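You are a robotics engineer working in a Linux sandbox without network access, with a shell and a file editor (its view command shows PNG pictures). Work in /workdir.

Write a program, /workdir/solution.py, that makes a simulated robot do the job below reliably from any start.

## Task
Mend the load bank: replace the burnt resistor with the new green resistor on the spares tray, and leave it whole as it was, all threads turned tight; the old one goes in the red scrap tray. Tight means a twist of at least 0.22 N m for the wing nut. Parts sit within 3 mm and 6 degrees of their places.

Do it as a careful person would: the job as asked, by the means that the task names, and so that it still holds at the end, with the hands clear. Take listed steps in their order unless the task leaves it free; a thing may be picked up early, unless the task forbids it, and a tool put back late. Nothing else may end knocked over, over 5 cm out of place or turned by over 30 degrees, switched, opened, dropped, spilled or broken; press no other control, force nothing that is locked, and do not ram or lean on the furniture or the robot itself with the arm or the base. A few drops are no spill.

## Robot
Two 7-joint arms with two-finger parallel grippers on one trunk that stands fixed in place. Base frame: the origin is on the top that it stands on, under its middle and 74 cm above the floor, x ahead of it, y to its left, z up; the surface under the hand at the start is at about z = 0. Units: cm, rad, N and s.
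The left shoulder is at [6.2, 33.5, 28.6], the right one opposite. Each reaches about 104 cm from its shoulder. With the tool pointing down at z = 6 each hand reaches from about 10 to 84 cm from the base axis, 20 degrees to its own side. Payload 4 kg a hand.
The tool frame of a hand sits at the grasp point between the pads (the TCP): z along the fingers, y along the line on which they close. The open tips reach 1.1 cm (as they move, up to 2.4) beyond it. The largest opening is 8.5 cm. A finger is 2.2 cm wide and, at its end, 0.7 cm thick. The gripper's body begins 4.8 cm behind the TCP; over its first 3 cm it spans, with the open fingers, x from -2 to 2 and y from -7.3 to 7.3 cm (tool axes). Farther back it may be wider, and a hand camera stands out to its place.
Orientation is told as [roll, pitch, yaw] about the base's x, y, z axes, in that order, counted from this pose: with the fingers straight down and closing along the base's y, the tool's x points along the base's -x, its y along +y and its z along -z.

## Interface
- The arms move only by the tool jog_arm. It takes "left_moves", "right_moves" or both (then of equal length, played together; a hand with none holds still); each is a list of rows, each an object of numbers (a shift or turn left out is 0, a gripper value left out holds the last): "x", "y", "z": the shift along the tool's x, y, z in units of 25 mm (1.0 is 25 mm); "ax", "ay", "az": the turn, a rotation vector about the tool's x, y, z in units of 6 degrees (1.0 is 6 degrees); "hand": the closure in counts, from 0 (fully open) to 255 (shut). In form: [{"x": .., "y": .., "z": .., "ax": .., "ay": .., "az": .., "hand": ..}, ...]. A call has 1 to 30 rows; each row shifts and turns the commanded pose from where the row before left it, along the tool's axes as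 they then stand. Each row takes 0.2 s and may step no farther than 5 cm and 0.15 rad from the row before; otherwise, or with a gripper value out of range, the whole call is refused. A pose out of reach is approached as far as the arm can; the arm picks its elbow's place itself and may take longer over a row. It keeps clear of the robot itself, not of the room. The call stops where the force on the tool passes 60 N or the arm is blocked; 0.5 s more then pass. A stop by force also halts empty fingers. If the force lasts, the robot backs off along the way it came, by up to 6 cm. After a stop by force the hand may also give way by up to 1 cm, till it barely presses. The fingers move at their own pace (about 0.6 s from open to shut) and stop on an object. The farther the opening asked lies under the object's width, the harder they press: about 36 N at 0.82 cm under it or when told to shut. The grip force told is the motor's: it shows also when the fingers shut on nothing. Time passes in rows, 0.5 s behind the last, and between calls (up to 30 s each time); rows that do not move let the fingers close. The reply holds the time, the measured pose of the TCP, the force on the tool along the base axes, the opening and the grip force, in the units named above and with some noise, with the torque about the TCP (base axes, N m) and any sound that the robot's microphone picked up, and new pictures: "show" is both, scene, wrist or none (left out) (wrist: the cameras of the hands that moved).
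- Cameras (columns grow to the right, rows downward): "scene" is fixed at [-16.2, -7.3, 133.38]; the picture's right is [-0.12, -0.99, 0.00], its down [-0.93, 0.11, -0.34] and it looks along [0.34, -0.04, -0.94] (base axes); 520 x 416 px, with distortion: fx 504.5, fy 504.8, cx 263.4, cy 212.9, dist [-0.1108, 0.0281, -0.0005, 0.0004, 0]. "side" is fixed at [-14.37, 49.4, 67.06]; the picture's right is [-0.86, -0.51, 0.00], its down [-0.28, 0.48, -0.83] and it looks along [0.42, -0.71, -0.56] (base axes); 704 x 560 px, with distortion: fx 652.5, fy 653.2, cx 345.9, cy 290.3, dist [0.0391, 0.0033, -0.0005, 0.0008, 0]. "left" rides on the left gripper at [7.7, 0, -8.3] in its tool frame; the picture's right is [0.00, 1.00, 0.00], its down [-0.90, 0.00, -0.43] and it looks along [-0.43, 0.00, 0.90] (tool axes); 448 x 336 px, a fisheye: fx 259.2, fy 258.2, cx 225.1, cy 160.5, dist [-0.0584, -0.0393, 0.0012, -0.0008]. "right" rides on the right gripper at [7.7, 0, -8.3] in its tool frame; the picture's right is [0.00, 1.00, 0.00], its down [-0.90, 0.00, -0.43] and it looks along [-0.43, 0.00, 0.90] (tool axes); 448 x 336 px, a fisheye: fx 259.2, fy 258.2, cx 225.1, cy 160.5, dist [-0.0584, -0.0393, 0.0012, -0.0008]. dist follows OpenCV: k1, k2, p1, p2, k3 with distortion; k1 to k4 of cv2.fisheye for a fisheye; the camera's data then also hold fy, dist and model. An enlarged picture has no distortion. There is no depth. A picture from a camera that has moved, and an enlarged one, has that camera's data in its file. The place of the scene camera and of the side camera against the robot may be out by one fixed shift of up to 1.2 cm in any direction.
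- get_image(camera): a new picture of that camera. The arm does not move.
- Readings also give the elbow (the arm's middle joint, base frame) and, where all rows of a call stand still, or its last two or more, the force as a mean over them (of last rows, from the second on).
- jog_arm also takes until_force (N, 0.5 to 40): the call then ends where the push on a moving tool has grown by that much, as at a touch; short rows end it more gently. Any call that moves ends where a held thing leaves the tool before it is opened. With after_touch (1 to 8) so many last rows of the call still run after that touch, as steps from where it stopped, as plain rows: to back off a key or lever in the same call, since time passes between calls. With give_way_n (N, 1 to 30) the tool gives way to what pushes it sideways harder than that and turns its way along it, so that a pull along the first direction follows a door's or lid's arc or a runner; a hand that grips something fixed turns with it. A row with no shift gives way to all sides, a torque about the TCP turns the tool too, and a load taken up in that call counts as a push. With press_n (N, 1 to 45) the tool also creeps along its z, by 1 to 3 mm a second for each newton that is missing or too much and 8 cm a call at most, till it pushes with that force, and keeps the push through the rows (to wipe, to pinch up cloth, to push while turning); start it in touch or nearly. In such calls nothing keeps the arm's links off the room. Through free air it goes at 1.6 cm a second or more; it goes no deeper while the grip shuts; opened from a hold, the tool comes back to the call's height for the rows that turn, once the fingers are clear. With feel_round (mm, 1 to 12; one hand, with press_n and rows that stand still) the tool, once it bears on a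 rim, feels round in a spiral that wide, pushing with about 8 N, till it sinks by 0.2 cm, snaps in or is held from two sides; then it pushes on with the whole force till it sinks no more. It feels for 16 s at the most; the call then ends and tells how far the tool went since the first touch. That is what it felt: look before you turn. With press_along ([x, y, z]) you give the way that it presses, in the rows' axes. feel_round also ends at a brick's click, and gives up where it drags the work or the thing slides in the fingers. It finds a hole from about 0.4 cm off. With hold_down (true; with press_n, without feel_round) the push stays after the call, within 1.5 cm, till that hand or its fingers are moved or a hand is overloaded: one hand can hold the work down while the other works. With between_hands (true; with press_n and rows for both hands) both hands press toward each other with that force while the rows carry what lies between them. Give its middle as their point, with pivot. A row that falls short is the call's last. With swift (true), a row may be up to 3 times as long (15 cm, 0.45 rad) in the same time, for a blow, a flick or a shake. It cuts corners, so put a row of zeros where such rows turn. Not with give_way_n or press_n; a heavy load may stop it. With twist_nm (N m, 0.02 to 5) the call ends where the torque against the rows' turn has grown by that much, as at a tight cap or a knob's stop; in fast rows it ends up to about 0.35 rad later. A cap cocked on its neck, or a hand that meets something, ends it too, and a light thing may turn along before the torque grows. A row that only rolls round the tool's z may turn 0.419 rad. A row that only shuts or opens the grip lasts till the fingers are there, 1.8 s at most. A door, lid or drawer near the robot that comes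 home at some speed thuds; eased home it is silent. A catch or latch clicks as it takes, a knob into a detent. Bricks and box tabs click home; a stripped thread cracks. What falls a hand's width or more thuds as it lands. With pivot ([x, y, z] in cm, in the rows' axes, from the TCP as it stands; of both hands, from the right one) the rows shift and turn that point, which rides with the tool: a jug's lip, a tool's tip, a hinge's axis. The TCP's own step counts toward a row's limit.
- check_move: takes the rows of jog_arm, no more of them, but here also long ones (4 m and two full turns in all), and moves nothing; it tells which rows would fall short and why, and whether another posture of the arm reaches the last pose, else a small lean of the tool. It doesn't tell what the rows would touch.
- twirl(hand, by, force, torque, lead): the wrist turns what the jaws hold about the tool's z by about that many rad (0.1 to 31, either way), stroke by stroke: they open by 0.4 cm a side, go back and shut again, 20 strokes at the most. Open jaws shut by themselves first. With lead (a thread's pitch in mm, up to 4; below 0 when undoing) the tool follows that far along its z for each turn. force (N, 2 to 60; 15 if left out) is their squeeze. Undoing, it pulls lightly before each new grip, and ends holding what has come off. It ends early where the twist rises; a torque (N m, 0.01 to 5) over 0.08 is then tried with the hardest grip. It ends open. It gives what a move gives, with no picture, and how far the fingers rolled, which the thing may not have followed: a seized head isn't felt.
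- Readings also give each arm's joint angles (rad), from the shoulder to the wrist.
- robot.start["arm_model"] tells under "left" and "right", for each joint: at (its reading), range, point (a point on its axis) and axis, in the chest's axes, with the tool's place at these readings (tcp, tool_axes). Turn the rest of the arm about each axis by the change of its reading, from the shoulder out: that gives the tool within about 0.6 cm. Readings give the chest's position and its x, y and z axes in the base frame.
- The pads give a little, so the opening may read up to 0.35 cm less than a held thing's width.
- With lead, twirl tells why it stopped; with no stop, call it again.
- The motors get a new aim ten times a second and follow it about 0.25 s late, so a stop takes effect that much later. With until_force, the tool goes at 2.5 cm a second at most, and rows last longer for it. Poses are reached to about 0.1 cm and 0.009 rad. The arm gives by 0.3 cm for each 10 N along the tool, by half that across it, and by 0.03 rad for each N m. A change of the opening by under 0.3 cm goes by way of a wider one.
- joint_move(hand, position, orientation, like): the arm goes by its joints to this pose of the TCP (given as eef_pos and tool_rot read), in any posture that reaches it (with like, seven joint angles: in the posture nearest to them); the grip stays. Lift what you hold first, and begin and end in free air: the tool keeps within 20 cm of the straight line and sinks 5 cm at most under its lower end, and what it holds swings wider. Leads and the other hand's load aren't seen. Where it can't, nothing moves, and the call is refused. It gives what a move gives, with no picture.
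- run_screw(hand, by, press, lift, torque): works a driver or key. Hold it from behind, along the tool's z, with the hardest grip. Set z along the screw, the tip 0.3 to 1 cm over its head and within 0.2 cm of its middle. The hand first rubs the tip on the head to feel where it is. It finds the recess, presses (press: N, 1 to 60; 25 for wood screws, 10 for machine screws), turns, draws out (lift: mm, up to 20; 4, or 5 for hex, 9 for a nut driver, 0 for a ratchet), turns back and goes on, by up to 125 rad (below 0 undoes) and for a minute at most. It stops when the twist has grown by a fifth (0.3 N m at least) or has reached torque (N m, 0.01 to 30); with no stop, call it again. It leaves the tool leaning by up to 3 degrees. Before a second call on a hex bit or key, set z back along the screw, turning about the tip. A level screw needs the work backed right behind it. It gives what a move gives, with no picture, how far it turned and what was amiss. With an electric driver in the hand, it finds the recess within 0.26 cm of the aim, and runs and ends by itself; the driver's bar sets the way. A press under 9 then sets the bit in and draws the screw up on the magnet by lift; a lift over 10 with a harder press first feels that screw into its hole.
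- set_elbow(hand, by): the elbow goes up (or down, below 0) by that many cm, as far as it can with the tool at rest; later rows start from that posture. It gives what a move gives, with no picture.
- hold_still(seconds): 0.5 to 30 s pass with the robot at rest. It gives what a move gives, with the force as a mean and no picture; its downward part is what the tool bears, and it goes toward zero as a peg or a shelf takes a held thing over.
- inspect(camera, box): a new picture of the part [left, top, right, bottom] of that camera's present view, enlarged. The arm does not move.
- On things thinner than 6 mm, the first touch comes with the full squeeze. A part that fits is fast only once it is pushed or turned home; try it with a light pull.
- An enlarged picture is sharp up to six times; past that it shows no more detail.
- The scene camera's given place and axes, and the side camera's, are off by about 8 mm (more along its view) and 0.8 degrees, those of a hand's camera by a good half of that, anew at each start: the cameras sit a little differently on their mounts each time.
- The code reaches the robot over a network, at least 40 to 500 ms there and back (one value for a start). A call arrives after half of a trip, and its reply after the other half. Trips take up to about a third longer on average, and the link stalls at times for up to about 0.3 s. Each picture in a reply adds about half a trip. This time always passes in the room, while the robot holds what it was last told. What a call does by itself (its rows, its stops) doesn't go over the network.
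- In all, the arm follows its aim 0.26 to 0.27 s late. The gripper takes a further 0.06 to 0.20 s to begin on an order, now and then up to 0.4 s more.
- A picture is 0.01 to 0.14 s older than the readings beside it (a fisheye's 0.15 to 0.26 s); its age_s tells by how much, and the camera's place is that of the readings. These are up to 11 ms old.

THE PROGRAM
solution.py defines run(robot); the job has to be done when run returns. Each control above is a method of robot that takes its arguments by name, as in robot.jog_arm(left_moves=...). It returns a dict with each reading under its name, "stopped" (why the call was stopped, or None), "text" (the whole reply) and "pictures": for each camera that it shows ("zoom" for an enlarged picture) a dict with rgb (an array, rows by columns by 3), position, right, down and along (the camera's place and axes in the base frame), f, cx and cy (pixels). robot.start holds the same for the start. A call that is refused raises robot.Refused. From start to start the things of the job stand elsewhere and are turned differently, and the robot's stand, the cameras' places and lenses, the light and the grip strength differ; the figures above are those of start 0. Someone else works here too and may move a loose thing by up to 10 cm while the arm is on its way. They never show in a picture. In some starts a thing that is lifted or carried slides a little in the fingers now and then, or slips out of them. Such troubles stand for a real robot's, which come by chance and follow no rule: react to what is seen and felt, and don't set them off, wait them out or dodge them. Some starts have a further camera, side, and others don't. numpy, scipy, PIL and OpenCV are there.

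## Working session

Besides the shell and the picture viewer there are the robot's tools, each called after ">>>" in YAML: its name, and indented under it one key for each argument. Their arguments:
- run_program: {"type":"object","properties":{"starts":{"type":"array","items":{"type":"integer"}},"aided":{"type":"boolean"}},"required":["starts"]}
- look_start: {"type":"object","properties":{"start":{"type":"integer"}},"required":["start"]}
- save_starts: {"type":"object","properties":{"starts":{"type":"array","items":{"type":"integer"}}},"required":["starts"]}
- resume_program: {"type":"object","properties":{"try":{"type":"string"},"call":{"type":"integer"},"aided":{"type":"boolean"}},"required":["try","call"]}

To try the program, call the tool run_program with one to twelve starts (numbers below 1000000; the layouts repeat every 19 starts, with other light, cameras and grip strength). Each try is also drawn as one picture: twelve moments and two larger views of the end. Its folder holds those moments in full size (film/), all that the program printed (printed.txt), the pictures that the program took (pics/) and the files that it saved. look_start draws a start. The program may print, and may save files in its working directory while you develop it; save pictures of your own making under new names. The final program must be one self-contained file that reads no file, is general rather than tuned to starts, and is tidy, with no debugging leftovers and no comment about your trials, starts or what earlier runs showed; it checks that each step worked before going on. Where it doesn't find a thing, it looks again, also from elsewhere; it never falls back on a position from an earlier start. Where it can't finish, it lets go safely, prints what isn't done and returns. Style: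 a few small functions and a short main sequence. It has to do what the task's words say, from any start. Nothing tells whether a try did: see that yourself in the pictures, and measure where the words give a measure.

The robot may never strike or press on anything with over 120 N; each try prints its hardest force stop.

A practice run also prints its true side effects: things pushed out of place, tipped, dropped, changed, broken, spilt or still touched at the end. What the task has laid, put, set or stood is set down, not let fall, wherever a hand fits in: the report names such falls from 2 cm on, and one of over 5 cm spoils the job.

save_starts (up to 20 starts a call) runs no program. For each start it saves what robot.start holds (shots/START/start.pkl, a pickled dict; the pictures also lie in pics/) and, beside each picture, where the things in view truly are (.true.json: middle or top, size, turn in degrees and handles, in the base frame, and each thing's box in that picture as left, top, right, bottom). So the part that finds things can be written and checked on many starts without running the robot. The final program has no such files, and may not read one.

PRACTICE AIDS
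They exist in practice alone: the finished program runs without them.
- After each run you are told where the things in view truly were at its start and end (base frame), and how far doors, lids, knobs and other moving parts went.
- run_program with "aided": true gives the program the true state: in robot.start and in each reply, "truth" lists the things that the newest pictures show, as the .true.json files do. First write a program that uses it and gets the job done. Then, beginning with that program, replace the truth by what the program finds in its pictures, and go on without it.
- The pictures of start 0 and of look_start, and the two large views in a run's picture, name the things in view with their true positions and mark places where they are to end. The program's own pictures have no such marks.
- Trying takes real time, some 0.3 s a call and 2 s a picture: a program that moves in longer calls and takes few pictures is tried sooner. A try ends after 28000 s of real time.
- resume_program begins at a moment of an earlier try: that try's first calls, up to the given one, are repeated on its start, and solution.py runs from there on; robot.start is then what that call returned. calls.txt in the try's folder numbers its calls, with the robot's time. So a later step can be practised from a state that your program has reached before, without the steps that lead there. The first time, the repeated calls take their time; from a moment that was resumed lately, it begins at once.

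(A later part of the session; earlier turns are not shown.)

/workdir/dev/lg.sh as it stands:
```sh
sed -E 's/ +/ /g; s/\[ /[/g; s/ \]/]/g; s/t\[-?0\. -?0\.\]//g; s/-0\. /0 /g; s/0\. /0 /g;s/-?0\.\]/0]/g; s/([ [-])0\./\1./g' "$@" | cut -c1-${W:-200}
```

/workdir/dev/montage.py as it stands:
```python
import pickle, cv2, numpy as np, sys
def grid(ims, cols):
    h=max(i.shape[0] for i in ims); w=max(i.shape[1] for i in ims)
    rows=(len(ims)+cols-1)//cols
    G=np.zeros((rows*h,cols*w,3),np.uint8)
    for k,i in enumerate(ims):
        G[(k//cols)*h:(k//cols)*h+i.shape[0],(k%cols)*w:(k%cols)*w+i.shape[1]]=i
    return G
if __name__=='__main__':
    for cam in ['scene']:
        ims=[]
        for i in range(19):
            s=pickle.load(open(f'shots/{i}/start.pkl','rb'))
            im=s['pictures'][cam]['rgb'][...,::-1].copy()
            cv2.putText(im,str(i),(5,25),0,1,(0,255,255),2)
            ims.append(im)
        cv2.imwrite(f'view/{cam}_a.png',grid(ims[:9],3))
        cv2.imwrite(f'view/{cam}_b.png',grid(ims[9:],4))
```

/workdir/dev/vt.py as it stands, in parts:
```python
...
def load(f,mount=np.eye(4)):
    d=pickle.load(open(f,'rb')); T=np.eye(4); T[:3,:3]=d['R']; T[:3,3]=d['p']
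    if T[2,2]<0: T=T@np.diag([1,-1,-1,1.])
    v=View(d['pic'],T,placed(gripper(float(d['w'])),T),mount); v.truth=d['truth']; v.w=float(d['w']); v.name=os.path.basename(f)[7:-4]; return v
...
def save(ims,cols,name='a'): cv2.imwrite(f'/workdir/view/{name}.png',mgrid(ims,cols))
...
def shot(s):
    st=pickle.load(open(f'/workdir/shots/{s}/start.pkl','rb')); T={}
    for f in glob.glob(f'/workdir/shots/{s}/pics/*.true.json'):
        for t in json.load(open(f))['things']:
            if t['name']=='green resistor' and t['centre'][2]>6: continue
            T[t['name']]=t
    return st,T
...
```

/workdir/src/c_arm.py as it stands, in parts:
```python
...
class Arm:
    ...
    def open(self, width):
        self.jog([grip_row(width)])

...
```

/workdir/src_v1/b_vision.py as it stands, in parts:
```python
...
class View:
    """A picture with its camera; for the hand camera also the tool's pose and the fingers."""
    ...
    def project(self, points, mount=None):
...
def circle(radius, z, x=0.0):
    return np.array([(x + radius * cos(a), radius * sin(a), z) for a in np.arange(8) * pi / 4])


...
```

>>> run_program:
  starts: [57,58,59,60,62,64,68,69,71,72,73,75]
  aided: true

```text
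start 57: the program ran to its end; ended at 259 s after 95 calls; force stops 1, the hardest at 60 N; side effects: none; picture: runs/017_start57/film.png
truly, at the start (base frame, cm): load bank base middle [27.6, -13.7, 8.4], turned -99.0 degrees; ceramic bush middle [28.3, -9.5, 2.2], turned -99.0 degrees; green resistor middle [27.6, -9.4, 7.9], turned -99.0 degrees; ceramic bush middle [28.3, -9.5, 13.6], turned -99.0 degrees; ceramic bush middle [27.0, -17.8, 2.2], turned -99.0 degrees; green resistor middle [12.4, -42.9, 5.5], turned -81.0 degrees; ceramic bush middle [27.0, -17.8, 13.6], turned -99.0 degrees; clamp bar middle [27.6, -13.7, 15.0], turned -99.0 degrees; wing nut middle [28.3, -9.5, 16.4], turned -99.0 degrees; wing nut middle [27.0, -17.8, 16.4], turned -99.0 degrees; burnt resistor middle [26.3, -17.7, 7.9], turned -99.0 degrees; red scrap tray inside top [21.7, 17.3, 0.5], turned -80.0 degrees; load bank leaflet middle [48.3, -10.9, 13.3], turned -91.0 degrees; green patch lead middle [52.7, 16.6, 0.8]; green banana plug middle [42.2, 14.6, 1.2], turned -90.0 degrees; blue banana plug middle [42.2, -48.2, 1.2], turned -90.0 degrees
truly, at the end (base frame, cm): load bank base middle [27.6, -13.7, 8.4], turned -99.0 degrees; ceramic bush middle [28.3, -9.5, 2.2], turned -99.0 degrees; green resistor middle [27.6, -9.4, 7.9], turned -99.0 degrees; ceramic bush middle [28.3, -9.5, 13.6], turned -99.0 degrees; ceramic bush middle [27.0, -17.8, 2.2], turned -99.0 degrees; green resistor middle [12.4, -42.9, 5.5], turned -81.0 degrees; ceramic bush middle [27.0, -17.8, 13.6], turned -99.0 degrees; clamp bar middle [27.6, -13.7, 15.0], turned -99.0 degrees; wing nut middle [28.3, -9.5, 16.4], turned -99.0 degrees; wing nut middle [27.0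, -17.8, 16.4], turned -99.0 degrees; burnt resistor middle [26.3, -17.7, 7.9], turned -99.0 degrees; red scrap tray inside top [21.7, 17.3, 0.5], turned -80.0 degrees; grey t-shirt middle [35.9, 51.0, 2.9]; load bank leaflet middle [48.3, -10.9, 13.3], turned -91.0 degrees; red banana plug middle [42.2, 33.8, 1.2], turned -90.0 degrees; red banana plug middle [42.2, 29.8, 1.2], turned -90.0 degrees
trying again: the arm was held up: stopped in row 3 (right hand): the force on the tool passed its limit at 60 N (the readings are from after the stop); the commanded pose is now the measured one
trying again: the arm does not reach [22. 17. 33.]
FAILED  overlook
    bench.arm.travel(goal)
    ~~~~~~~~~~~~~~~~^^^^^^
  File "solution.py", line 407, in travel
    self.go(stop)
    ~~~~~~~^^^^^^
  File "solution.py", line 385, in go
    raise Stuck(f"the arm does not reach {goal[:3, 3].round()}")
<run_path>.Stuck: the arm does not reach [22. 17. 33.]

END 258.8

start 58: the program ran to its end; ended at 289 s after 99 calls; force stops 0; side effects: none; picture: runs/017_start58/film.png
truly, at the start (base frame, cm): load bank base middle [22.8, -11.7, 8.4], turned -90.0 degrees; ceramic bush middle [22.8, -7.5, 2.2], turned -90.0 degrees; green resistor middle [22.1, -7.5, 7.9], turned -90.0 degrees; ceramic bush middle [22.8, -7.5, 13.6], turned -90.0 degrees; ceramic bush middle [22.8, -15.9, 2.2], turned -90.0 degrees; green resistor middle [35.0, -48.5, 5.5], turned -18.0 degrees; ceramic bush middle [22.8, -15.9, 13.6], turned -90.0 degrees; clamp bar middle [22.8, -11.7, 15.0], turned -90.0 degrees; wing nut middle [22.8, -7.5, 16.4], turned -90.0 degrees; wing nut middle [22.8, -15.9, 16.4], turned -90.0 degrees; burnt resistor middle [22.1, -15.9, 7.9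], turned -90.0 degrees; red scrap tray inside top [19.3, 12.6, 0.5], turned -61.0 degrees; load bank leaflet middle [53.0, -16.0, 13.3], turned -90.0 degrees; green banana plug middle [47.2, 9.6, 1.2], turned -90.0 degrees; green patch lead middle [57.7, 11.6, 0.8]; green banana plug middle [47.2, 13.6, 1.2], turned -90.0 degrees
truly, at the end (base frame, cm): load bank base middle [22.8, -11.7, 8.4], turned -90.0 degrees; ceramic bush middle [22.8, -7.5, 2.2], turned -90.0 degrees; green resistor middle [22.1, -7.5, 7.9], turned -90.0 degrees; ceramic bush middle [22.8, -7.5, 13.6], turned -90.0 degrees; ceramic bush middle [22.8, -15.9, 2.2], turned -90.0 degrees; green resistor middle [35.0, -48.5, 5.5], turned -18.0 degrees; ceramic bush middle [22.8, -15.9, 13.6], turned -90.0 degrees; clamp bar middle [22.8, -11.7, 15.0], turned -90.0 degrees; wing nut middle [22.8, -7.5, 16.4], turned -90.0 degrees; wing nut middle [31.9, -15.8, 0.7], turned 148.0 degrees; burnt resistor middle [22.1, -15.9, 7.9], turned -90.0 degrees; red scrap tray inside top [19.3, 12.6, 0.5], turned -61.0 degrees; spares tray middle [23.0, -40.1, 1.1], turned -102.0 degrees; grey t-shirt middle [40.9, 46.0, 2.9]; yellow banana plug middle [47.2, -41.6, 1.2], turned -90.0 degrees; yellow banana plug middle [47.2, -45.6, 1.2], turned -90.0 degrees
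trying again: the part slipped out of the fingers
trying again: the hand cannot get at the wing nut
FAILED oach
    grip = choose_grip(bench, part, goals)
  File "solution.py", line 1193, in g
    try: r=f(bench,*a,**k)
           ~^^^^^^^^^^^^^^
  File "solution.py", line 858, in choose_grip
    raise Stuck(f"the hand cannot get at the {part.name}")
<run_path>.Stuck: the hand cannot get at the wing nut

END 288.9

start 59: the program ran to its end; ended at 28 s after 14 calls; force stops 0; side effects: none; picture: runs/017_start59/film.png
truly, at the start (base frame, cm): load bank base middle [16.3, -12.6, 8.4], turned -135.0 degrees; ceramic bush middle [19.3, -9.6, 2.2], turned -135.0 degrees; green resistor middle [18.8, -9.1, 7.9], turned -135.0 degrees; ceramic bush middle [19.3, -9.6, 13.6], turned -135.0 degrees; ceramic bush middle [13.4, -15.5, 2.2], turned -135.0 degrees; green resistor middle [24.8, -50.1, 5.5], turned -39.0 degrees; ceramic bush middle [13.4, -15.5, 13.6], turned -135.0 degrees; clamp bar middle [16.3, -12.6, 15.0], turned -135.0 degrees; wing nut middle [19.3, -9.6, 16.4], turned -135.0 degrees; wing nut middle [13.4, -15.5, 16.4], turned -135.0 degrees; burnt resistor middle [12.9, -15.1, 7.9], turned -135.0 degrees; red scrap tray inside top [24.7, 13.6, 0.5], turned -105.0 degrees; load bank leaflet middle [52.8, -15.9, 13.3], turned -86.0 degrees; green banana plug middle [47.2, 9.6, 1.2], turned -90.0 degrees; green patch lead middle [57.7, 11.6, 0.8]; green banana plug middle [47.2, 13.6, 1.2], turned -90.0 degrees
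truly, at the end (base frame, cm): load bank base middle [16.3, -12.6, 8.4], turned -135.0 degrees; ceramic bush middle [19.3, -9.6, 2.2], turned -135.0 degrees; green resistor middle [18.8, -9.1, 7.9], turned -135.0 degrees; ceramic bush middle [19.3, -9.6, 13.6], turned -135.0 degrees; ceramic bush middle [13.4, -15.5, 2.2], turned -135.0 degrees; green resistor middle [24.8, -50.1, 5.5], turned -39.0 degrees; ceramic bush middle [13.4, -15.5, 13.6], turned -135.0 degrees; clamp bar middle [16.3, -12.6, 15.0], turned -135.0 degrees; wing nut middle [19.3, -9.6, 16.4], turned -135.0 degrees; wing nut middle [13.4, -15.5, 16.4], turned -135.0 degrees; burnt resistor middle [12.9, -15.1, 7.9], turned -135.0 degrees; red scrap tray inside top [24.7, 13.6, 0.5], turned -105.0 degrees; grey t-shirt middle [40.9, 46.0, 2.9]; red banana plug middle [47.2, 28.8, 1.2], turned -90.0 degrees; spares tray middle [19.3, -38.3, 1.1], turned -97.0 degrees
trying again: the arm was held up: stopped in row 2 (right hand): the arm was blocked; the commanded pose is now the measured one
trying again: the arm was held up: stopped in row 2 (right hand): the arm was blocked; the commanded pose is now the measured one
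FAILED  in travel
    if not self.reaches(stop):
           ~~~~~~~~~~~~^^^^^^
  File "solution.py", line 380, in reaches
    raise Stuck(f"the arm was held up: {stopped}")
<run_path>.Stuck: the arm was held up: stopped in row 2 (right hand): the arm was blocked; the commanded pose is now the measured one

END 28.3

start 60: the program ran to its end; ended at 261 s after 90 calls; force stops 0; side effects: bank nut1 is still touched; picture: runs/017_start60/film.png
truly, at the start (base frame, cm): load bank base middle [31.2, -13.8, 8.4], turned -35.0 degrees; ceramic bush middle [27.8, -11.4, 2.2], turned -35.0 degrees; green resistor middle [27.4, -11.9, 7.9], turned -35.0 degrees; ceramic bush middle [27.8, -11.4, 13.6], turned -35.0 degrees; ceramic bush middle [34.6, -16.2, 2.2], turned -35.0 degrees; green resistor middle [25.4, -40.1, 5.5], turned -42.0 degrees; ceramic bush middle [34.6, -16.2, 13.6], turned -35.0 degrees; clamp bar middle [31.2, -13.8, 15.0], turned -35.0 degrees; wing nut middle [27.8, -11.4, 16.4], turned -35.0 degrees; wing nut middle [34.6, -16.2, 16.4], turned -35.0 degrees; burnt resistor middle [34.2, -16.8, 7.9], turned -35.0 degrees; red scrap tray inside top [21.6, 24.3, 0.5], turned -74.0 degrees; load bank leaflet middle [53.0, -6.0, 13.3], turned -90.0 degrees; green banana plug middle [47.2, 19.6, 1.2], turned -90.0 degrees; green banana plug middle [47.2, 23.6, 1.2], turned -90.0 degrees; black banana plug middle [47.2, 27.2, 1.2], turned -90.0 degrees
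truly, at the end (base frame, cm): load bank base middle [31.2, -13.8, 8.4], turned -35.0 degrees; ceramic bush middle [27.8, -11.4, 2.2], turned -35.0 degrees; green resistor middle [27.4, -11.9, 7.9], turned -35.0 degrees; ceramic bush middle [27.8, -11.4, 13.6], turned -35.0 degrees; ceramic bush middle [34.6, -16.2, 2.2], turned -35.0 degrees; green resistor middle [25.4, -40.1, 5.5], turned -42.0 degrees; ceramic bush middle [34.6, -16.2, 13.6], turned -35.0 degrees; clamp bar middle [31.2, -13.8, 15.0], turned -35.0 degrees; wing nut middle [27.8, -11.4, 16.4], turned -35.0 degrees; wing nut middle [32.9, -3.1, 19.7], turned 49.0 degrees; burnt resistor middle [34.2, -16.8, 7.9], turned -35.0 degrees; red scrap tray inside top [21.6, 24.3, 0.5], turned -74.0 degrees; load bank leaflet middle [53.0, -6.0, 13.3], turned -90.0 degrees; green banana plug middle [47.2, 19.6, 1.2], turned -90.0 degrees; grey t-shirt middle [40.9, 56.0, 2.9]; spares tray middle [24.5, -30.0, 1.1], turned -90.0 degrees
trying again: the arm does not reach [32. -3.  3.]
trying again: the arm does not reach [32. -3.  3.]
FAILED in lower
    if arm.pose[2, 3] < above[2, 3] + 0.5 or not arm.feel(above):
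                                                 ~~~~~~~~^^^^^^^
  File "solution.py", line 413, in feel
    raise Stuck(f"the arm does not reach {goal[:3, 3].round()}")
<run_path>.Stuck: the arm does not reach [32. -3.  3.]

END 261.1

start 62: the program ran to its end; ended at 1105 s after 481 calls; force stops 0; side effects: none; picture: runs/017_start62/film.png
truly, at the start (base frame, cm): load bank base middle [26.8, -5.0, 8.4], turned -67.0 degrees; ceramic bush middle [25.2, -1.1, 2.2], turned -67.0 degrees; green resistor middle [24.5, -1.4, 7.9], turned -67.0 degrees; ceramic bush middle [25.2, -1.1, 13.6], turned -67.0 degrees; ceramic bush middle [28.5, -8.9, 2.2], turned -67.0 degrees; green resistor middle [28.5, -23.9, 5.5], turned 172.0 degrees; ceramic bush middle [28.5, -8.9, 13.6], turned -67.0 degrees; clamp bar middle [26.8, -5.0, 15.0], turned -67.0 degrees; wing nut middle [25.2, -1.1, 16.4], turned -67.0 degrees; wing nut middle [28.5, -8.9, 16.4], turned -67.0 degrees; burnt resistor middle [27.8, -9.1, 7.9], turned -67.0 degrees; red scrap tray inside top [25.8, 17.7, 0.5], turned -112.0 degrees; green banana plug middle [47.2, 14.6, 1.2], turned -90.0 degrees; load bank leaflet middle [53.0, -11.0, 13.3], turned -90.0 degrees; green banana plug middle [47.2, 18.6, 1.2], turned -90.0 degrees; black banana plug middle [47.2, 22.2, 1.2], turned -90.0 degrees
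truly, at the end (base frame, cm): load bank base middle [26.8, -5.0, 8.4], turned -67.0 degrees; ceramic bush middle [25.1, -1.1, 2.2], turned -67.0 degrees; green resistor middle [24.5, -1.4, 7.9], turned -67.0 degrees; ceramic bush middle [25.2, -1.2, 13.6], turned -67.0 degrees; ceramic bush middle [28.4, -8.8, 2.2], turned -67.0 degrees; green resistor middle [27.9, -9.1, 7.9], turned -67.0 degrees; ceramic bush middle [28.5, -8.9, 13.6], turned -67.0 degrees; clamp bar middle [26.8, -5.1, 15.0], turned -66.0 degrees; wing nut middle [25.2, -1.1, 16.4], turned 48.0 degrees; wing nut middle [28.4, -8.9, 16.4], turned -37.0 degrees; burnt resistor middle [25.7, 17.4, 6.0], turned -21.0 degrees; red scrap tray inside top [25.8, 17.7, 0.5], turned -112.0 degrees; red scrap tray middle [25.8, 17.7, 1.8], turned -112.0 degrees; load bank leaflet middle [53.0, -11.0, 13.3], turned -90.0 degrees; grey t-shirt middle [40.9, 51.0, 2.9]; green banana plug middle [47.2, 14.6, 1.2], turned -90.0 degrees
trying again: the fingers do not hold the clamp bar
END 1104.9

start 64: the program ran to its end; ended at 1118 s after 498 calls; force stops 0; side effects: none; picture: runs/017_start64/film.png
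truly, at the start (base frame, cm): load bank base middle [16.6, -12.6, 8.4], turned -120.0 degrees; ceramic bush middle [18.7, -9.0, 2.2], turned -120.0 degrees; green resistor middle [18.0, -8.6, 7.9], turned -120.0 degrees; ceramic bush middle [18.7, -9.0, 13.6], turned -120.0 degrees; ceramic bush middle [14.5, -16.3, 2.2], turned -120.0 degrees; green resistor middle [24.6, -28.5, 5.5], turned 118.0 degrees; ceramic bush middle [14.5, -16.3, 13.6], turned -120.0 degrees; clamp bar middle [16.6, -12.6, 15.0], turned -120.0 degrees; wing nut middle [18.7, -9.0, 16.4], turned -120.0 degrees; wing nut middle [14.5, -16.3, 16.4], turned -120.0 degrees; burnt resistor middle [13.9, -15.9, 7.9], turned -120.0 degrees; red scrap tray inside top [23.8, 11.5, 0.5], turned -102.0 degrees; load bank leaflet middle [53.0, -16.0, 13.3], turned -90.0 degrees; green banana plug middle [47.2, 9.6, 1.2], turned -90.0 degrees; green patch lead middle [57.7, 11.6, 0.8]; green banana plug middle [47.2, 13.6, 1.2], turned -90.0 degrees
truly, at the end (base frame, cm): load bank base middle [16.7, -12.6, 8.4], turned -120.0 degrees; ceramic bush middle [18.8, -9.0, 2.2], turned -120.0 degrees; green resistor middle [18.2, -8.7, 7.9], turned -120.0 degrees; ceramic bush middle [18.8, -9.0, 13.6], turned -120.0 degrees; ceramic bush middle [14.6, -16.3, 2.2], turned -120.0 degrees; green resistor middle [14.0, -15.9, 7.9], turned -119.0 degrees; ceramic bush middle [14.5, -16.3, 13.6], turned -120.0 degrees; clamp bar middle [16.6, -12.7, 15.0], turned -120.0 degrees; wing nut middle [18.8, -9.0, 16.4], turned 176.0 degrees; wing nut middle [14.5, -16.3, 16.4], turned 85.0 degrees; burnt resistor middle [23.9, 12.5, 6.0], turned 158.0 degrees; red scrap tray inside top [23.8, 11.5, 0.5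], turned -102.0 degrees; red scrap tray middle [23.8, 11.5, 1.8], turned -102.0 degrees; grey t-shirt middle [40.9, 46.0, 2.9]; load bank leaflet middle [53.0, -16.0, 13.3], turned -90.0 degrees; spares tray middle [19.5, -39.5, 1.1], turned -92.0 degrees
trying again: the arm was held up: stopped in row 5 (right hand): the arm was blocked (forearm on something outside); the commanded pose is now the measured one
END 1118.4

start 68: the program ran to its end; ended at 923 s after 387 calls; force stops 0; side effects: none; picture: runs/017_start68/film.png
truly, at the start (base frame, cm): load bank base middle [21.2, -14.3, 8.4], turned -57.0 degrees; ceramic bush middle [18.9, -10.8, 2.2], turned -57.0 degrees; green resistor middle [18.3, -11.1, 7.9], turned -57.0 degrees; ceramic bush middle [18.9, -10.8, 13.6], turned -57.0 degrees; ceramic bush middle [23.5, -17.8, 2.2], turned -57.0 degrees; green resistor middle [12.9, -41.7, 5.5], turned -13.0 degrees; ceramic bush middle [23.5, -17.8, 13.6], turned -57.0 degrees; clamp bar middle [21.2, -14.3, 15.0], turned -57.0 degrees; wing nut middle [18.9, -10.8, 16.4], turned -57.0 degrees; wing nut middle [23.5, -17.8, 16.4], turned -57.0 degrees; burnt resistor middle [22.9, -18.2, 7.9], turned -57.0 degrees; red scrap tray inside top [20.8, 9.6, 0.5], turned -121.0 degrees; load bank leaflet middle [53.0, -16.0, 13.3], turned -90.0 degrees; green banana plug middle [47.2, 9.6, 1.2], turned -90.0 degrees; green patch lead middle [57.7, 11.6, 0.8]; green banana plug middle [47.2, 13.6, 1.2], turned -90.0 degrees
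truly, at the end (base frame, cm): load bank base middle [21.2, -14.3, 8.4], turned -57.0 degrees; ceramic bush middle [18.9, -10.8, 2.2], turned -57.0 degrees; green resistor middle [18.3, -11.1, 7.9], turned -57.0 degrees; ceramic bush middle [18.9, -10.8, 13.6], turned -57.0 degrees; ceramic bush middle [23.5, -17.8, 2.2], turned -57.0 degrees; green resistor middle [16.5, -27.6, 5.5], turned 29.0 degrees; ceramic bush middle [32.6, -31.6, 0.9], turned -86.0 degrees; clamp bar middle [35.5, -15.1, 0.5], turned -103.0 degrees; wing nut middle [31.0, -3.0, 0.9], turned 50.0 degrees; wing nut middle [31.0, -10.5, 0.9], turned 42.0 degrees; burnt resistor middle [20.5, 9.2, 6.0], turned -19.0 degrees; red scrap tray inside top [20.8, 9.6, 0.5], turned -121.0 degrees; spares tray middle [25.1, -38.6, 1.1], turned -73.0 degrees; grey t-shirt middle [40.9, 46.0, 2.9]; load bank leaflet middle [53.0, -16.0, 13.3], turned -90.0 degrees; yellow banana plug middle [47.2, -41.6, 1.2], turned -90.0 degrees
trying again: the hand cannot bring the new resistor to its place
trying again: the hand cannot bring the new resistor to its place
FAILED t.seat @ pose(yaw=turn) for turn in turns])
    ~~~~~~^^^^^^^^^^^^^^^^^^^^^^^^^^^^^^^^^^^^^^^^^^^^^^^^^^^^^^^^^^^^^
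  File "solution.py", line 1074, in fit_in
    raise Stuck(f"the hand cannot bring the {part.name} to its place")
<run_path>.Stuck: the hand cannot bring the new resistor to its place

END 922.5

start 69: the program ran to its end; ended at 1099 s after 505 calls; force stops 0; side effects: none; picture: runs/017_start69/film.png
truly, at the start (base frame, cm): load bank base middle [53.7, -59.7, 8.4], turned 4.0 degrees; ceramic bush middle [49.5, -60.0, 2.2], turned 4.0 degrees; green resistor middle [49.5, -60.7, 7.9], turned 4.0 degrees; ceramic bush middle [49.5, -60.0, 13.6], turned 4.0 degrees; ceramic bush middle [57.9, -59.4, 2.2], turned 4.0 degrees; green resistor middle [64.4, -74.8, 5.5], turned 25.0 degrees; ceramic bush middle [57.9, -59.4, 13.6], turned 4.0 degrees; clamp bar middle [53.7, -59.7, 15.0], turned 4.0 degrees; wing nut middle [49.5, -60.0, 16.4], turned 4.0 degrees; wing nut middle [57.9, -59.4, 16.4], turned 4.0 degrees; burnt resistor middle [57.9, -60.1, 7.9], turned 4.0 degrees; red scrap tray inside top [45.0, -36.7, 0.5], turned -24.0 degrees; red patch lead middle [57.2, -3.9, 0.8]; red banana plug middle [48.4, -9.9, 1.2], turned -45.0 degrees; red banana plug middle [51.2, -12.7, 1.2], turned -45.0 degrees; black patch lead middle [62.6, -9.3, 0.8]
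truly, at the end (base frame, cm): load bank base middle [53.7, -59.7, 8.4], turned 4.0 degrees; ceramic bush middle [49.5, -60.0, 2.2], turned 4.0 degrees; green resistor middle [49.6, -60.7, 7.9], turned 4.0 degrees; ceramic bush middle [49.5, -60.0, 13.6], turned 4.0 degrees; ceramic bush middle [57.9, -59.4, 2.2], turned 4.0 degrees; green resistor middle [58.0, -60.2, 7.9], turned 5.0 degrees; ceramic bush middle [57.9, -59.4, 13.6], turned -44.0 degrees; clamp bar middle [53.6, -59.8, 15.0], turned 4.0 degrees; wing nut middle [49.5, -60.0, 16.4], turned 110.0 degrees; wing nut middle [57.9, -59.4, 16.4], turned 38.0 degrees; burnt resistor middle [45.7, -37.1, 6.0], turned 39.0 degrees; red scrap tray inside top [45.0, -36.7, 0.5], turned -24.0 degrees; red patch lead middle [57.2, -3.9, 0.8]; red banana plug middle [48.4, -9.9, 1.2], turned -45.0 degrees; red banana plug middle [51.2, -12.7, 1.2], turned -45.0 degrees; black patch lead middle [62.6, -9.3, 0.8]
trying again: the fingers do not hold the ceramic bush
END 1098.9

start 71: the program ran to its end; ended at 1218 s after 513 calls; force stops 0; side effects: none; picture: runs/017_start71/film.png
truly, at the start (base frame, cm): load bank base middle [16.3, -12.8, 8.4], turned -95.0 degrees; ceramic bush middle [16.7, -8.6, 2.2], turned -95.0 degrees; green resistor middle [16.0, -8.6, 7.9], turned -95.0 degrees; ceramic bush middle [16.7, -8.6, 13.6], turned -95.0 degrees; ceramic bush middle [16.0, -17.0, 2.2], turned -95.0 degrees; green resistor middle [26.8, -17.2, 5.5], turned -7.0 degrees; ceramic bush middle [16.0, -17.0, 13.6], turned -95.0 degrees; clamp bar middle [16.3, -12.8, 15.0], turned -95.0 degrees; wing nut middle [16.7, -8.6, 16.4], turned -95.0 degrees; wing nut middle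 [16.0, -17.0, 16.4], turned -95.0 degrees; burnt resistor middle [15.3, -16.9, 7.9], turned -95.0 degrees; red scrap tray inside top [19.9, 23.8, 0.5], turned -105.0 degrees; load bank leaflet middle [53.0, -6.0, 13.3], turned -90.0 degrees; yellow banana plug middle [47.2, -31.6, 1.2], turned -90.0 degrees; green banana plug middle [47.2, 19.6, 1.2], turned -90.0 degrees; yellow patch lead middle [57.7, -33.6, 0.8]
truly, at the end (base frame, cm): load bank base middle [16.4, -12.9, 8.4], turned -95.0 degrees; ceramic bush middle [16.7, -8.7, 2.2], turned -95.0 degrees; green resistor middle [16.0, -8.6, 7.9], turned -95.0 degrees; ceramic bush middle [16.7, -8.7, 13.6], turned -95.0 degrees; ceramic bush middle [16.1, -17.0, 2.2], turned -94.0 degrees; green resistor middle [15.5, -17.0, 7.9], turned -94.0 degrees; ceramic bush middle [16.1, -17.1, 13.6], turned -94.0 degrees; clamp bar middle [16.3, -12.9, 15.0], turned -94.0 degrees; wing nut middle [16.7, -8.7, 16.4], turned 15.0 degrees; wing nut middle [16.0, -17.0, 16.4], turned -69.0 degrees; burnt resistor middle [19.3, 24.0, 6.0], turned -106.0 degrees; red scrap tray inside top [19.9, 23.8, 0.5], turned -105.0 degrees; spares tray middle [24.7, -29.6, 1.1], turned -90.0 degrees; grey t-shirt middle [40.9, 56.0, 2.9]; load bank leaflet middle [53.0, -6.0, 13.3], turned -90.0 degrees; red scrap tray middle [19.9, 23.8, 1.8], turned -105.0 degrees
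trying again: the arm was held up: stopped in row 6 (right hand): the arm was blocked; the commanded pose is now the measured one
END 1218.3

start 72: the program ran to its end; ended at 1006 s after 469 calls; force stops 0; side effects: none; picture: runs/017_start72/film.png
truly, at the start (base frame, cm): load bank base middle [13.4, -6.8, 8.4], turned -82.0 degrees; ceramic bush middle [12.9, -2.7, 2.2], turned -82.0 degrees; green resistor middle [12.2, -2.8, 7.9], turned -82.0 degrees; ceramic bush middle [12.9, -2.7, 13.6], turned -82.0 degrees; ceramic bush middle [14.0, -11.0, 2.2], turned -82.0 degrees; green resistor middle [31.2, -10.6, 5.5], turned -48.0 degrees; ceramic bush middle [14.0, -11.0, 13.6], turned -82.0 degrees; clamp bar middle [13.4, -6.8, 15.0], turned -82.0 degrees; wing nut middle [12.9, -2.7, 16.4], turned -82.0 degrees; wing nut middle [14.0, -11.0, 16.4], turned -82.0 degrees; burnt resistor middle [13.3, -11.1, 7.9], turned -82.0 degrees; red scrap tray inside top [17.7, 17.4, 0.5], turned -111.0 degrees; load bank leaflet middle [53.6, -11.2, 13.3], turned -91.0 degrees; green banana plug middle [47.2, 14.6, 1.2], turned -90.0 degrees; green patch lead middle [57.7, 16.6, 0.8]; green banana plug middle [47.2, 18.6, 1.2], turned -90.0 degrees
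truly, at the end (base frame, cm): load bank base middle [13.5, -6.8, 8.4], turned -84.0 degrees; ceramic bush middle [13.0, -2.6, 2.2], turned -83.0 degrees; green resistor middle [12.3, -2.7, 7.9], turned -83.0 degrees; ceramic bush middle [13.0, -2.6, 13.6], turned -84.0 degrees; ceramic bush middle [14.0, -10.9, 2.2], turned -83.0 degrees; green resistor middle [13.3, -11.0, 7.9], turned -84.0 degrees; ceramic bush middle [14.0, -11.0, 13.6], turned -84.0 degrees; clamp bar middle [13.5, -6.8, 15.0], turned -84.0 degrees; wing nut middle [13.0, -2.6, 16.4], turned 35.0 degrees; wing nut middle [14.0, -10.9, 16.4], turned 141.0 degrees; burnt resistor middle [17.3, 17.0, 6.0], turned -14.0 degrees; red scrap tray inside top [17.7, 17.4, 0.5], turned -111.0 degrees; red scrap tray middle [17.7, 17.4, 1.8], turned -111.0 degrees; grey t-shirt middle [40.9, 51.0, 2.9]; spares tray middle [23.6, -34.8, 1.1], turned -74.0 degrees; red banana plug middle [47.2, 33.8, 1.2], turned -90.0 degrees
END 1005.9

start 73: the program ran to its end; ended at 1096 s after 487 calls; force stops 0; side effects: none; picture: runs/017_start73/film.png
truly, at the start (base frame, cm): load bank base middle [16.8, -13.8, 8.4], turned -154.0 degrees; ceramic bush middle [20.5, -12.0, 2.2], turned -154.0 degrees; green resistor middle [20.2, -11.4, 7.9], turned -154.0 degrees; ceramic bush middle [20.5, -12.0, 13.6], turned -154.0 degrees; ceramic bush middle [13.0, -15.7, 2.2], turned -154.0 degrees; green resistor middle [36.6, -32.6, 5.5], turned 74.0 degrees; ceramic bush middle [13.0, -15.7, 13.6], turned -154.0 degrees; clamp bar middle [16.8, -13.8, 15.0], turned -154.0 degrees; wing nut middle [20.5, -12.0, 16.4], turned -154.0 degrees; wing nut middle [13.0, -15.7, 16.4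], turned -154.0 degrees; burnt resistor middle [12.7, -15.1, 7.9], turned -154.0 degrees; red scrap tray inside top [23.4, 8.6, 0.5], turned -115.0 degrees; load bank leaflet middle [53.0, -16.0, 13.3], turned -90.0 degrees; blue banana plug middle [47.2, -49.2, 1.2], turned -90.0 degrees; yellow banana plug middle [47.2, -45.6, 1.2], turned -90.0 degrees; blue banana plug middle [47.2, -53.2, 1.2], turned -90.0 degrees
truly, at the end (base frame, cm): load bank base middle [16.8, -13.9, 8.4], turned -154.0 degrees; ceramic bush middle [20.5, -12.0, 2.2], turned -154.0 degrees; green resistor middle [20.2, -11.4, 7.9], turned -154.0 degrees; ceramic bush middle [20.5, -12.0, 13.6], turned -154.0 degrees; ceramic bush middle [13.0, -15.7, 2.2], turned -153.0 degrees; green resistor middle [12.7, -15.2, 7.9], turned -153.0 degrees; ceramic bush middle [13.0, -15.8, 13.6], turned -153.0 degrees; clamp bar middle [16.7, -13.9, 15.0], turned -154.0 degrees; wing nut middle [20.5, -12.0, 16.4], turned 153.0 degrees; wing nut middle [13.0, -15.7, 16.4], turned 54.0 degrees; burnt resistor middle [23.8, 9.5, 6.0], turned 159.0 degrees; red scrap tray inside top [23.4, 8.6, 0.5], turned -115.0 degrees; red scrap tray middle [23.4, 8.6, 1.8], turned -115.0 degrees; grey t-shirt middle [40.9, 46.0, 2.9]; load bank leaflet middle [53.0, -16.0, 13.3], turned -90.0 degrees; spares tray middle [24.5, -39.9, 1.1], turned -98.0 degrees
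END 1096.1

start 75: the program ran to its end; ended at 387 s after 146 calls; force stops 0; side effects: bank nut0 is still touched; picture: runs/017_start75/film.png
truly, at the start (base frame, cm): load bank base middle [19.4, -16.3, 8.4], turned -114.0 degrees; ceramic bush middle [21.2, -12.5, 2.2], turned -114.0 degrees; green resistor middle [20.5, -12.2, 7.9], turned -114.0 degrees; ceramic bush middle [21.1, -12.5, 13.6], turned -114.0 degrees; ceramic bush middle [17.7, -20.2, 2.2], turned -114.0 degrees; green resistor middle [30.8, -32.1, 5.5], turned 86.0 degrees; ceramic bush middle [17.7, -20.2, 13.6], turned -114.0 degrees; clamp bar middle [19.4, -16.3, 15.0], turned -114.0 degrees; wing nut middle [21.2, -12.5, 16.4], turned -114.0 degrees; wing nut middle [17.7, -20.2, 16.4], turned -114.0 degrees; burnt resistor middle [17.1, -19.9, 7.9], turned -114.0 degrees; red scrap tray inside top [18.7, 8.4, 0.5], turned -61.0 degrees; load bank leaflet middle [53.6, -15.8, 13.3], turned -93.0 degrees; yellow banana plug middle [47.2, -45.6, 1.2], turned -90.0 degrees; blue banana plug middle [47.2, -49.2, 1.2], turned -90.0 degrees; yellow banana plug middle [47.2, -41.6, 1.2], turned -90.0 degrees
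truly, at the end (base frame, cm): load bank base middle [19.4, -16.3, 8.4], turned -114.0 degrees; ceramic bush middle [21.2, -12.5, 2.2], turned -114.0 degrees; green resistor middle [20.5, -12.2, 7.9], turned -114.0 degrees; ceramic bush middle [21.2, -12.5, 13.6], turned -114.0 degrees; ceramic bush middle [17.7, -20.2, 2.2], turned -114.0 degrees; green resistor middle [30.8, -32.1, 5.5], turned 86.0 degrees; ceramic bush middle [17.7, -20.2, 13.6], turned -114.0 degrees; clamp bar middle [19.4, -16.3, 15.0], turned -114.0 degrees; wing nut middle [31.2, -6.3, 7.2], turned 47.0 degrees; wing nut middle [31.0, -18.0, 0.9], turned 31.0 degrees; burnt resistor middle [17.1, -19.9, 7.9], turned -114.0 degrees; red scrap tray inside top [18.7, 8.4, 0.5], turned -61.0 degrees; red scrap tray middle [18.7, 8.4, 1.8], turned -61.0 degrees; load bank leaflet middle [53.6, -15.8, 13.3], turned -93.0 degrees; green banana plug middle [47.2, 9.6, 1.2], turned -90.0 degrees; green banana plug middle [47.2, 13.6, 1.2], turned -90.0 degrees
trying again: the arm does not reach [31. -6.  3.]
trying again: the arm does not reach [31. -6.  3.]
FAILED in lower
    if arm.pose[2, 3] < above[2, 3] + 0.5 or not arm.feel(above):
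                                                 ~~~~~~~~^^^^^^^
  File "solution.py", line 413, in feel
    raise Stuck(f"the arm does not reach {goal[:3, 3].round()}")
<run_path>.Stuck: the arm does not reach [31. -6.  3.]

END 386.7
```

```bash
cd /workdir; for s in 57 58 59 60 62 64 68 69 71 72 73 75; do echo -n "$s: "; tail -1 runs/017_start$s/log.txt | tr '\n' ' '; done; echo; for s in 57 59 60 64 71 75; do echo == $s; W=175 dev/lg.sh runs/017_start$s/log.txt | grep -v ' fit ' | grep -E -B1 'STUCK|unwind|unwound' | grep -v '^--' | sed 's/stopped in row/STOP/; s/(right hand)//; s/Mz=[^ ]* //' | head -$([ $s = 57 ] && echo 12 || echo 4); done
```

```text
57: END 258.8 real 639 cpu 121 58: END 288.9 real 740 cpu 76 59: END 28.3 real 80 cpu 16 60: END 261.1 real 743 cpu 74 62: END 1104.9 real 2659 cpu 145 64: END 1118.4 real 2583 cpu 145 68: END 922.5 real 2086 cpu 191 69: END 1098.9 real 2809 cpu 143 71: END 1218.3 real 2892 cpu 151 72: END 1005.9 real 2897 cpu 136 73: END 1096.1 real 2638 cpu 141 75: END 386.7 real 1029 cpu 80 
== 57
 96.0 rjog9 [30.42 -2.15 32.91] y114.9 t[.3 -.1] F=[0 .6 .3] w=8.5 OUT 
 unwind from [3.06 -.59 1.57 1.58 .59 1.56 .5]
 97.6 rjog3 [30.27 -2.44 39.57] y115.0 t[-.2 -.8] F=[.9 -.3 -.6] w=8.5 STOP 3 : the force on the tool passed its limit at 60 N (the reading 
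97.6 STUCK in seek scrap tray: the arm was held up: STOP 3 : the force on the tool passed its limit at 60 N (the readings are from after the stop); the c
 100.0 rjog1 {'until_force': 15} [30.26 -2.46 39.56] y115.0 t[-.2 -.8] F=[.1 -1. -.1] w=8.5 
 unwind from [3.05 -.46 1.62 1.41 .47 1.68 .65]
 102.8 unwound [3.04 -.46 1.62 1.41 .46 1.69 .66] [29.99 -2.99 39.59] y115.8 t[.3 0]
 172.8 rjog9 [30.21 -2.13 32.99] y116.4 t[0 -.3] F=[.7 .6 -.6] w=8.5 OUT 
 unwind from [3.06 -.56 1.59 1.59 .56 1.54 .55]
 174.1 rjog3 [30.33 -1.94 36.82] y116.4 t[-.5 -.7] F=[-.1 -.1 1.4] w=8.5 OUT 
 176.4 unwound [2.85 -.43 1.48 1.5 .43 1.59 .69] [30.05 -3.95 39.66] y116.1 t[-1.5 -4.3]
 177.8 rjog8 [28.67 -.14 38.57] y108.0 t[-1.9 -3.7] F=[0 -.6 -.1] w=8.5 OUT 
== 59
 13.4 rjog7 [30.47 -43.62 43.29] y-176.8 t[-.1 -.2] F=[-.1 -.8 -.6] w=8.51 STOP 2 : the arm was blocked; the commanded pose is now the measured 
13.4 STUCK in survey : the arm was held up: STOP 2 : the arm was blocked; the commanded pose is now the measured one load bank [16.3, -12.6, 8.4] y-135.0
 20.9 rjog7 [30.62 -42.28 43.28] y-173.5 t[-.4 -.3] F=[-.4 -.5 .5] w=8.51 STOP 2 : the arm was blocked; the commanded pose is now the measured 
20.9 STUCK in survey : the arm was held up: STOP 2 : the arm was blocked; the commanded pose is now the measured one load bank [16.3, -12.6, 8.4] y-135.0
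== 60
 239.5 rjog38 {'until_force': 4.0} [32.74 -3.24 20.98] y47.9 t[0 -.8] F=[-.2 -.3 .6] w=1.42 OUT 
239.5 STUCK in lower wing nut: the arm does not reach [32. -3. 3.] wing nut [32.7, -3.2, 19.3] y49.0 t1 load bank [31.2, -13.8, 8.4] y-35.0 t0
 250.6 rjog39 {'until_force': 4.0} [32.83 -3.09 21.31] y48.3 t[-.4 -.7] F=[-.1 -.1 .5] w=1.42 OUT 
250.6 STUCK in lower wing nut: the arm does not reach [32. -3. 3.] wing nut [32.8, -3.1, 19.6] y49.0 t1 load bank [31.2, -13.8, 8.4] y-35.0 t0
== 64
 15.1 rjog6 [30.29 -23.38 42.21] y-149.5 t[.1 .6] F=[.5 .6 -.9] w=8.52 STOP 5 : the arm was blocked (forearm on something outside); the com 
15.1 STUCK in survey : the arm was held up: STOP 5 : the arm was blocked (forearm on something outside); the commanded pose is now the measured one load 
== 71
 15.2 rjog6 [31.38 -18.42 40.47] y-148.1 t[.6 .7] F=[-.3 -.2 .7] w=8.54 STOP 6 : the arm was blocked; the commanded pose is now the measured 
15.2 STUCK in survey : the arm was held up: STOP 6 : the arm was blocked; the commanded pose is now the measured one load bank [16.3, -12.8, 8.4] y-95.0 
== 75
 353.7 rjog38 {'until_force': 4.0} [31.35 -5.89 11.82] y46.1 t[-.6 -.7] F=[.1 .9 -.6] w=1.38 OUT 
353.7 STUCK in lower wing nut: the arm does not reach [31. -6. 3.] wing nut [31.3, -6.0, 10.1] y47.0 t1 load bank [19.4, -16.3, 8.4] y-114.0 t0
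 370.2 rjog38 {'until_force': 4.0} [31.24 -6.07 11.33] y47.4 t[-.8 -.7] F=[.6 -.5 -1.] w=1.38 OUT 
370.2 STUCK in lower wing nut: the arm does not reach [31. -6. 3.] wing nut [31.2, -6.2, 9.6] y48.0 t1 load bank [19.4, -16.3, 8.4] y-114.0 t0
```

```bash
cd /workdir; ls runs/017_start59/film runs/017_start59/pics | tr '\n' ' '; W=150 dev/lg.sh runs/017_start59/log.txt | grep jog | head -3;  W=150 dev/lg.sh runs/017_start64/log.txt | grep jog | head -7; python3 - <<'E'
import pickle,numpy as np
np.set_printoptions(precision=2,suppress=True,linewidth=200)
for s in (0,2,7,14,12):
    st=pickle.load(open(f'shots/{s}/start.pkl','rb')); print(s,st['right_eef_pos'],st['right_joint angles'],st['right_elbow'],'L',st['left_eef_pos'],st['left_elbow'])
m=pickle.load(open('shots/0/start.pkl','rb'))['arm_model']['right']
for k,v in m.items(): print(k,np.array(v).round(2).tolist())
E
```

```text
runs/017_start59/film: 00_0s.png 01_0s.png 02_0s.png 03_11s.png 04_15s.png 05_15s.png 06_21s.png 07_21s.png 08_23s.png 09_28s.png 10_28s.png 11_28s.png  runs/017_start59/pics: 000_left.json 000_left.png 000_right.json 000_right.png 000_scene.json 000_scene.png 000_side.json 000_side.png 001_scene.json 001_scene.png 002_side.json 002_side.png 008_scene.json 008_scene.png 009_side.json 009_side.png 014_scene.json 014_scene.png 015_side.json 015_side.png  10.5 ljog20 [30.07 50.17 34.91] y180.0 t[-.2 .2] F=[.6 1. 0] Mz=0.02 w=8.51 
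 13.4 rjog7 [30.47 -43.62 43.29] y-176.8 t[-.1 -.2] F=[-.1 -.8 -.6] Mz=-.02 w=8.51 stopped in row 2 (right hand): the arm was blocked; the commanded p
 14.2 rjog1 [30.47 -43.64 43.29] y-176.8 t[-.1 -.2] F=[-.6 0 .5] Mz=0.02 w=8.51 
 10.5 ljog20 [30.07 50.12 34.87] y180.0 t[-.1 .1] F=[-.4 .7 -.4] Mz=0.02 w=8.52 
 15.1 rjog6 [30.29 -23.38 42.21] y-149.5 t[.1 .6] F=[.5 .6 -.9] Mz=-.01 w=8.52 stopped in row 5 (right hand): the arm was blocked (forearm on somethin
 16.0 rjog1 [30.29 -23.39 42.21] y-149.5 t[.1 .6] F=[-.3 -.4 .4] Mz=0.01 w=8.52 
 16.9 rjog1 {'until_force': 15} [30.29 -23.39 42.21] y-149.5 t[.1 .6] F=[.8 -.7 -.3] Mz=-.02 w=8.52 
 28.4 rjog28 [15.86 -10.86 32.89] y66.2 t[.2 -.1] F=[.5 -.3 .3] Mz=0.0 w=8.52 
 37.3 rjog4 [18.39 -8.91 36.05] y62.3 t[-.1 .1] F=[0 -.3 .7] Mz=0.01 w=8.52 
 41.5 rjog14 [20.37 -6.58 27.19] y-29.6 t[-.1 .1] F=[.1 -.2 -.4] Mz=0.0 w=8.52 
0 [45.54, -42.13, 38.43] [0.59, 0.346, 1.203, 1.389, -0.321, 1.62, -2.567] [18.78, -25.6, 67.96] L [54.28, 2.61, 30.33] [30.38, 23.0, 61.36]
2 [43.8, -46.62, 36.99] [0.393, 0.284, 1.019, 1.442, -0.241, 1.546, -2.527] [17.51, -29.09, 69.15] L [54.35, -1.57, 30.34] [31.71, 20.28, 59.53]
7 [40.09, -51.13, 35.33] [0.002, 0.187, 0.613, 1.529, -0.108, 1.459, -2.527] [14.04, -33.34, 69.74] L [45.36, -7.6, 38.17] [22.96, 13.31, 61.4]
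14 [37.25, -50.43, 37.85] [-0.035, 0.103, 0.546, 1.532, -0.054, 1.52, -2.56] [10.51, -33.76, 70.17] L [54.22, -3.66, 30.33] [30.06, 16.31, 58.82]
12 [16.93, -66.27, 32.86] [-1.159, 0.099, 0.11, 1.684, -0.01, 1.358, -1.871] [7.15, -37.1, 70.39] L [45.23, -8.25, 32.78] [24.1, 15.08, 62.09]
at [0.59, 0.35, 1.2, 1.39, -0.32, 1.62, -2.57]
range [[-3.05, 3.05], [-2.2, 2.2], [-3.05, 3.05], [0.03, 2.53], [-3.05, 3.05], [-2.04, 2.04], [-3.05, 3.05]]
point [[6.0, -33.0, -12.83], [6.3, -33.45, 0.0], [12.57, -30.01, 19.8], [18.82, -25.55, 39.4], [36.63, -36.36, 40.25], [45.52, -42.1, 40.79], [45.55, -42.1, 24.04]]
axis [[0.0, 0.0, 1.0], [-0.56, 0.83, 0.0], [-0.28, -0.19, -0.94], [0.53, 0.79, -0.32], [-0.84, 0.54, -0.05], [0.54, 0.84, -0.0], [-0.0, 0.0, 1.0]]Traceback (most recent call last):
  File "<stdin>", line 6, in <module>
numpy._core._exceptions._UFuncOutputCastingError: Cannot cast ufunc 'multiply' output from dtype('float64') to dtype('bool') with casting rule 'same_kind'
```

```bash
cd /workdir; python3 - <<'E'
import cv2,glob,numpy as np
ims=[]
for s in (59,57):
    f=sorted(glob.glob(f'runs/017_start{s}/film/*'))
    im=cv2.imread(f[-1 if s==59 else 4]); print(f[-1],im.shape); ims.append(cv2.resize(im,(640,int(640*im.shape[0]/im.shape[1]))))
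h=min(i.shape[0] for i in ims); cv2.imwrite('view/a.png',np.hstack([i[:h] for i in ims]))
E
```

```text
runs/017_start59/film/11_28s.png (400, 640, 3)
runs/017_start57/film/11_259s.png (400, 640, 3)
```

View /workdir/view/a.png

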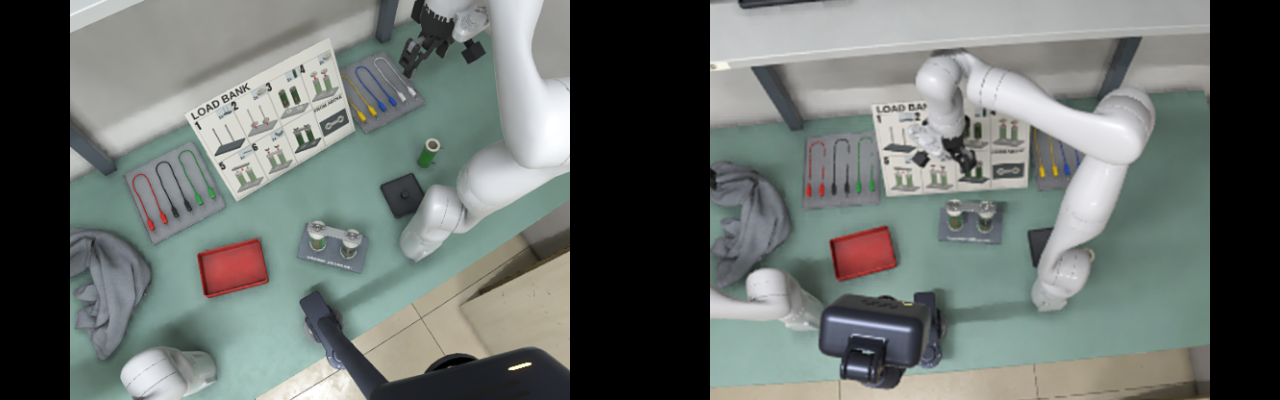

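```bash
cd /workdir; cat > dev/t13.py <<'E'
from vt import *
print([round(shot(s)[0]['right_eef_pos'][2]) for s in range(39)]); print([round(shot(s)[0]['left_eef_pos'][2]) for s in range(39)])
ims=[]
for s in (0,1,12):
    st,T=shot(s); v=View(st['pictures']['scene']); im=cv2.resize(v.lens['rgb'][...,::-1],None,fx=1.2,fy=1.2)
    for x in (30,35,40,45):
        for u in v.project(np.array([(x,y,76) for y in range(-50,41,3)])): cv2.circle(im,tuple((u*1.2).astype(int).tolist()),1,(0,0,255) if x!=30 else (255,0,0),-1)
    ims.append(im)
save(ims,3)
E
cd dev; OMP_NUM_THREADS=1 python3 t13.py; cd ..; for s in 59 64 71; do python3 -c "
import json;d=json.load(open('runs/017_start$s/pics/000_right.json'));print(d['position'])"; done
```

```text
[38, 30, 37, 35, 30, 33, 33, 35, 39, 38, 37, 41, 33, 38, 38, 41, 38, 30, 41, 30, 41, 34, 39, 42, 34, 38, 38, 30, 30, 30, 36, 38, 30, 34, 37, 33, 36, 35, 33]
[30, 30, 30, 36, 33, 38, 30, 38, 33, 36, 30, 35, 33, 38, 30, 37, 30, 38, 33, 36, 34, 30, 30, 30, 30, 30, 30, 30, 35, 30, 34, 30, 35, 30, 30, 30, 30, 38, 38]
[22.53, -45.18, 51.66]
[18.65, -37.68, 50.91]
[23.26, -34.06, 49.14]
```

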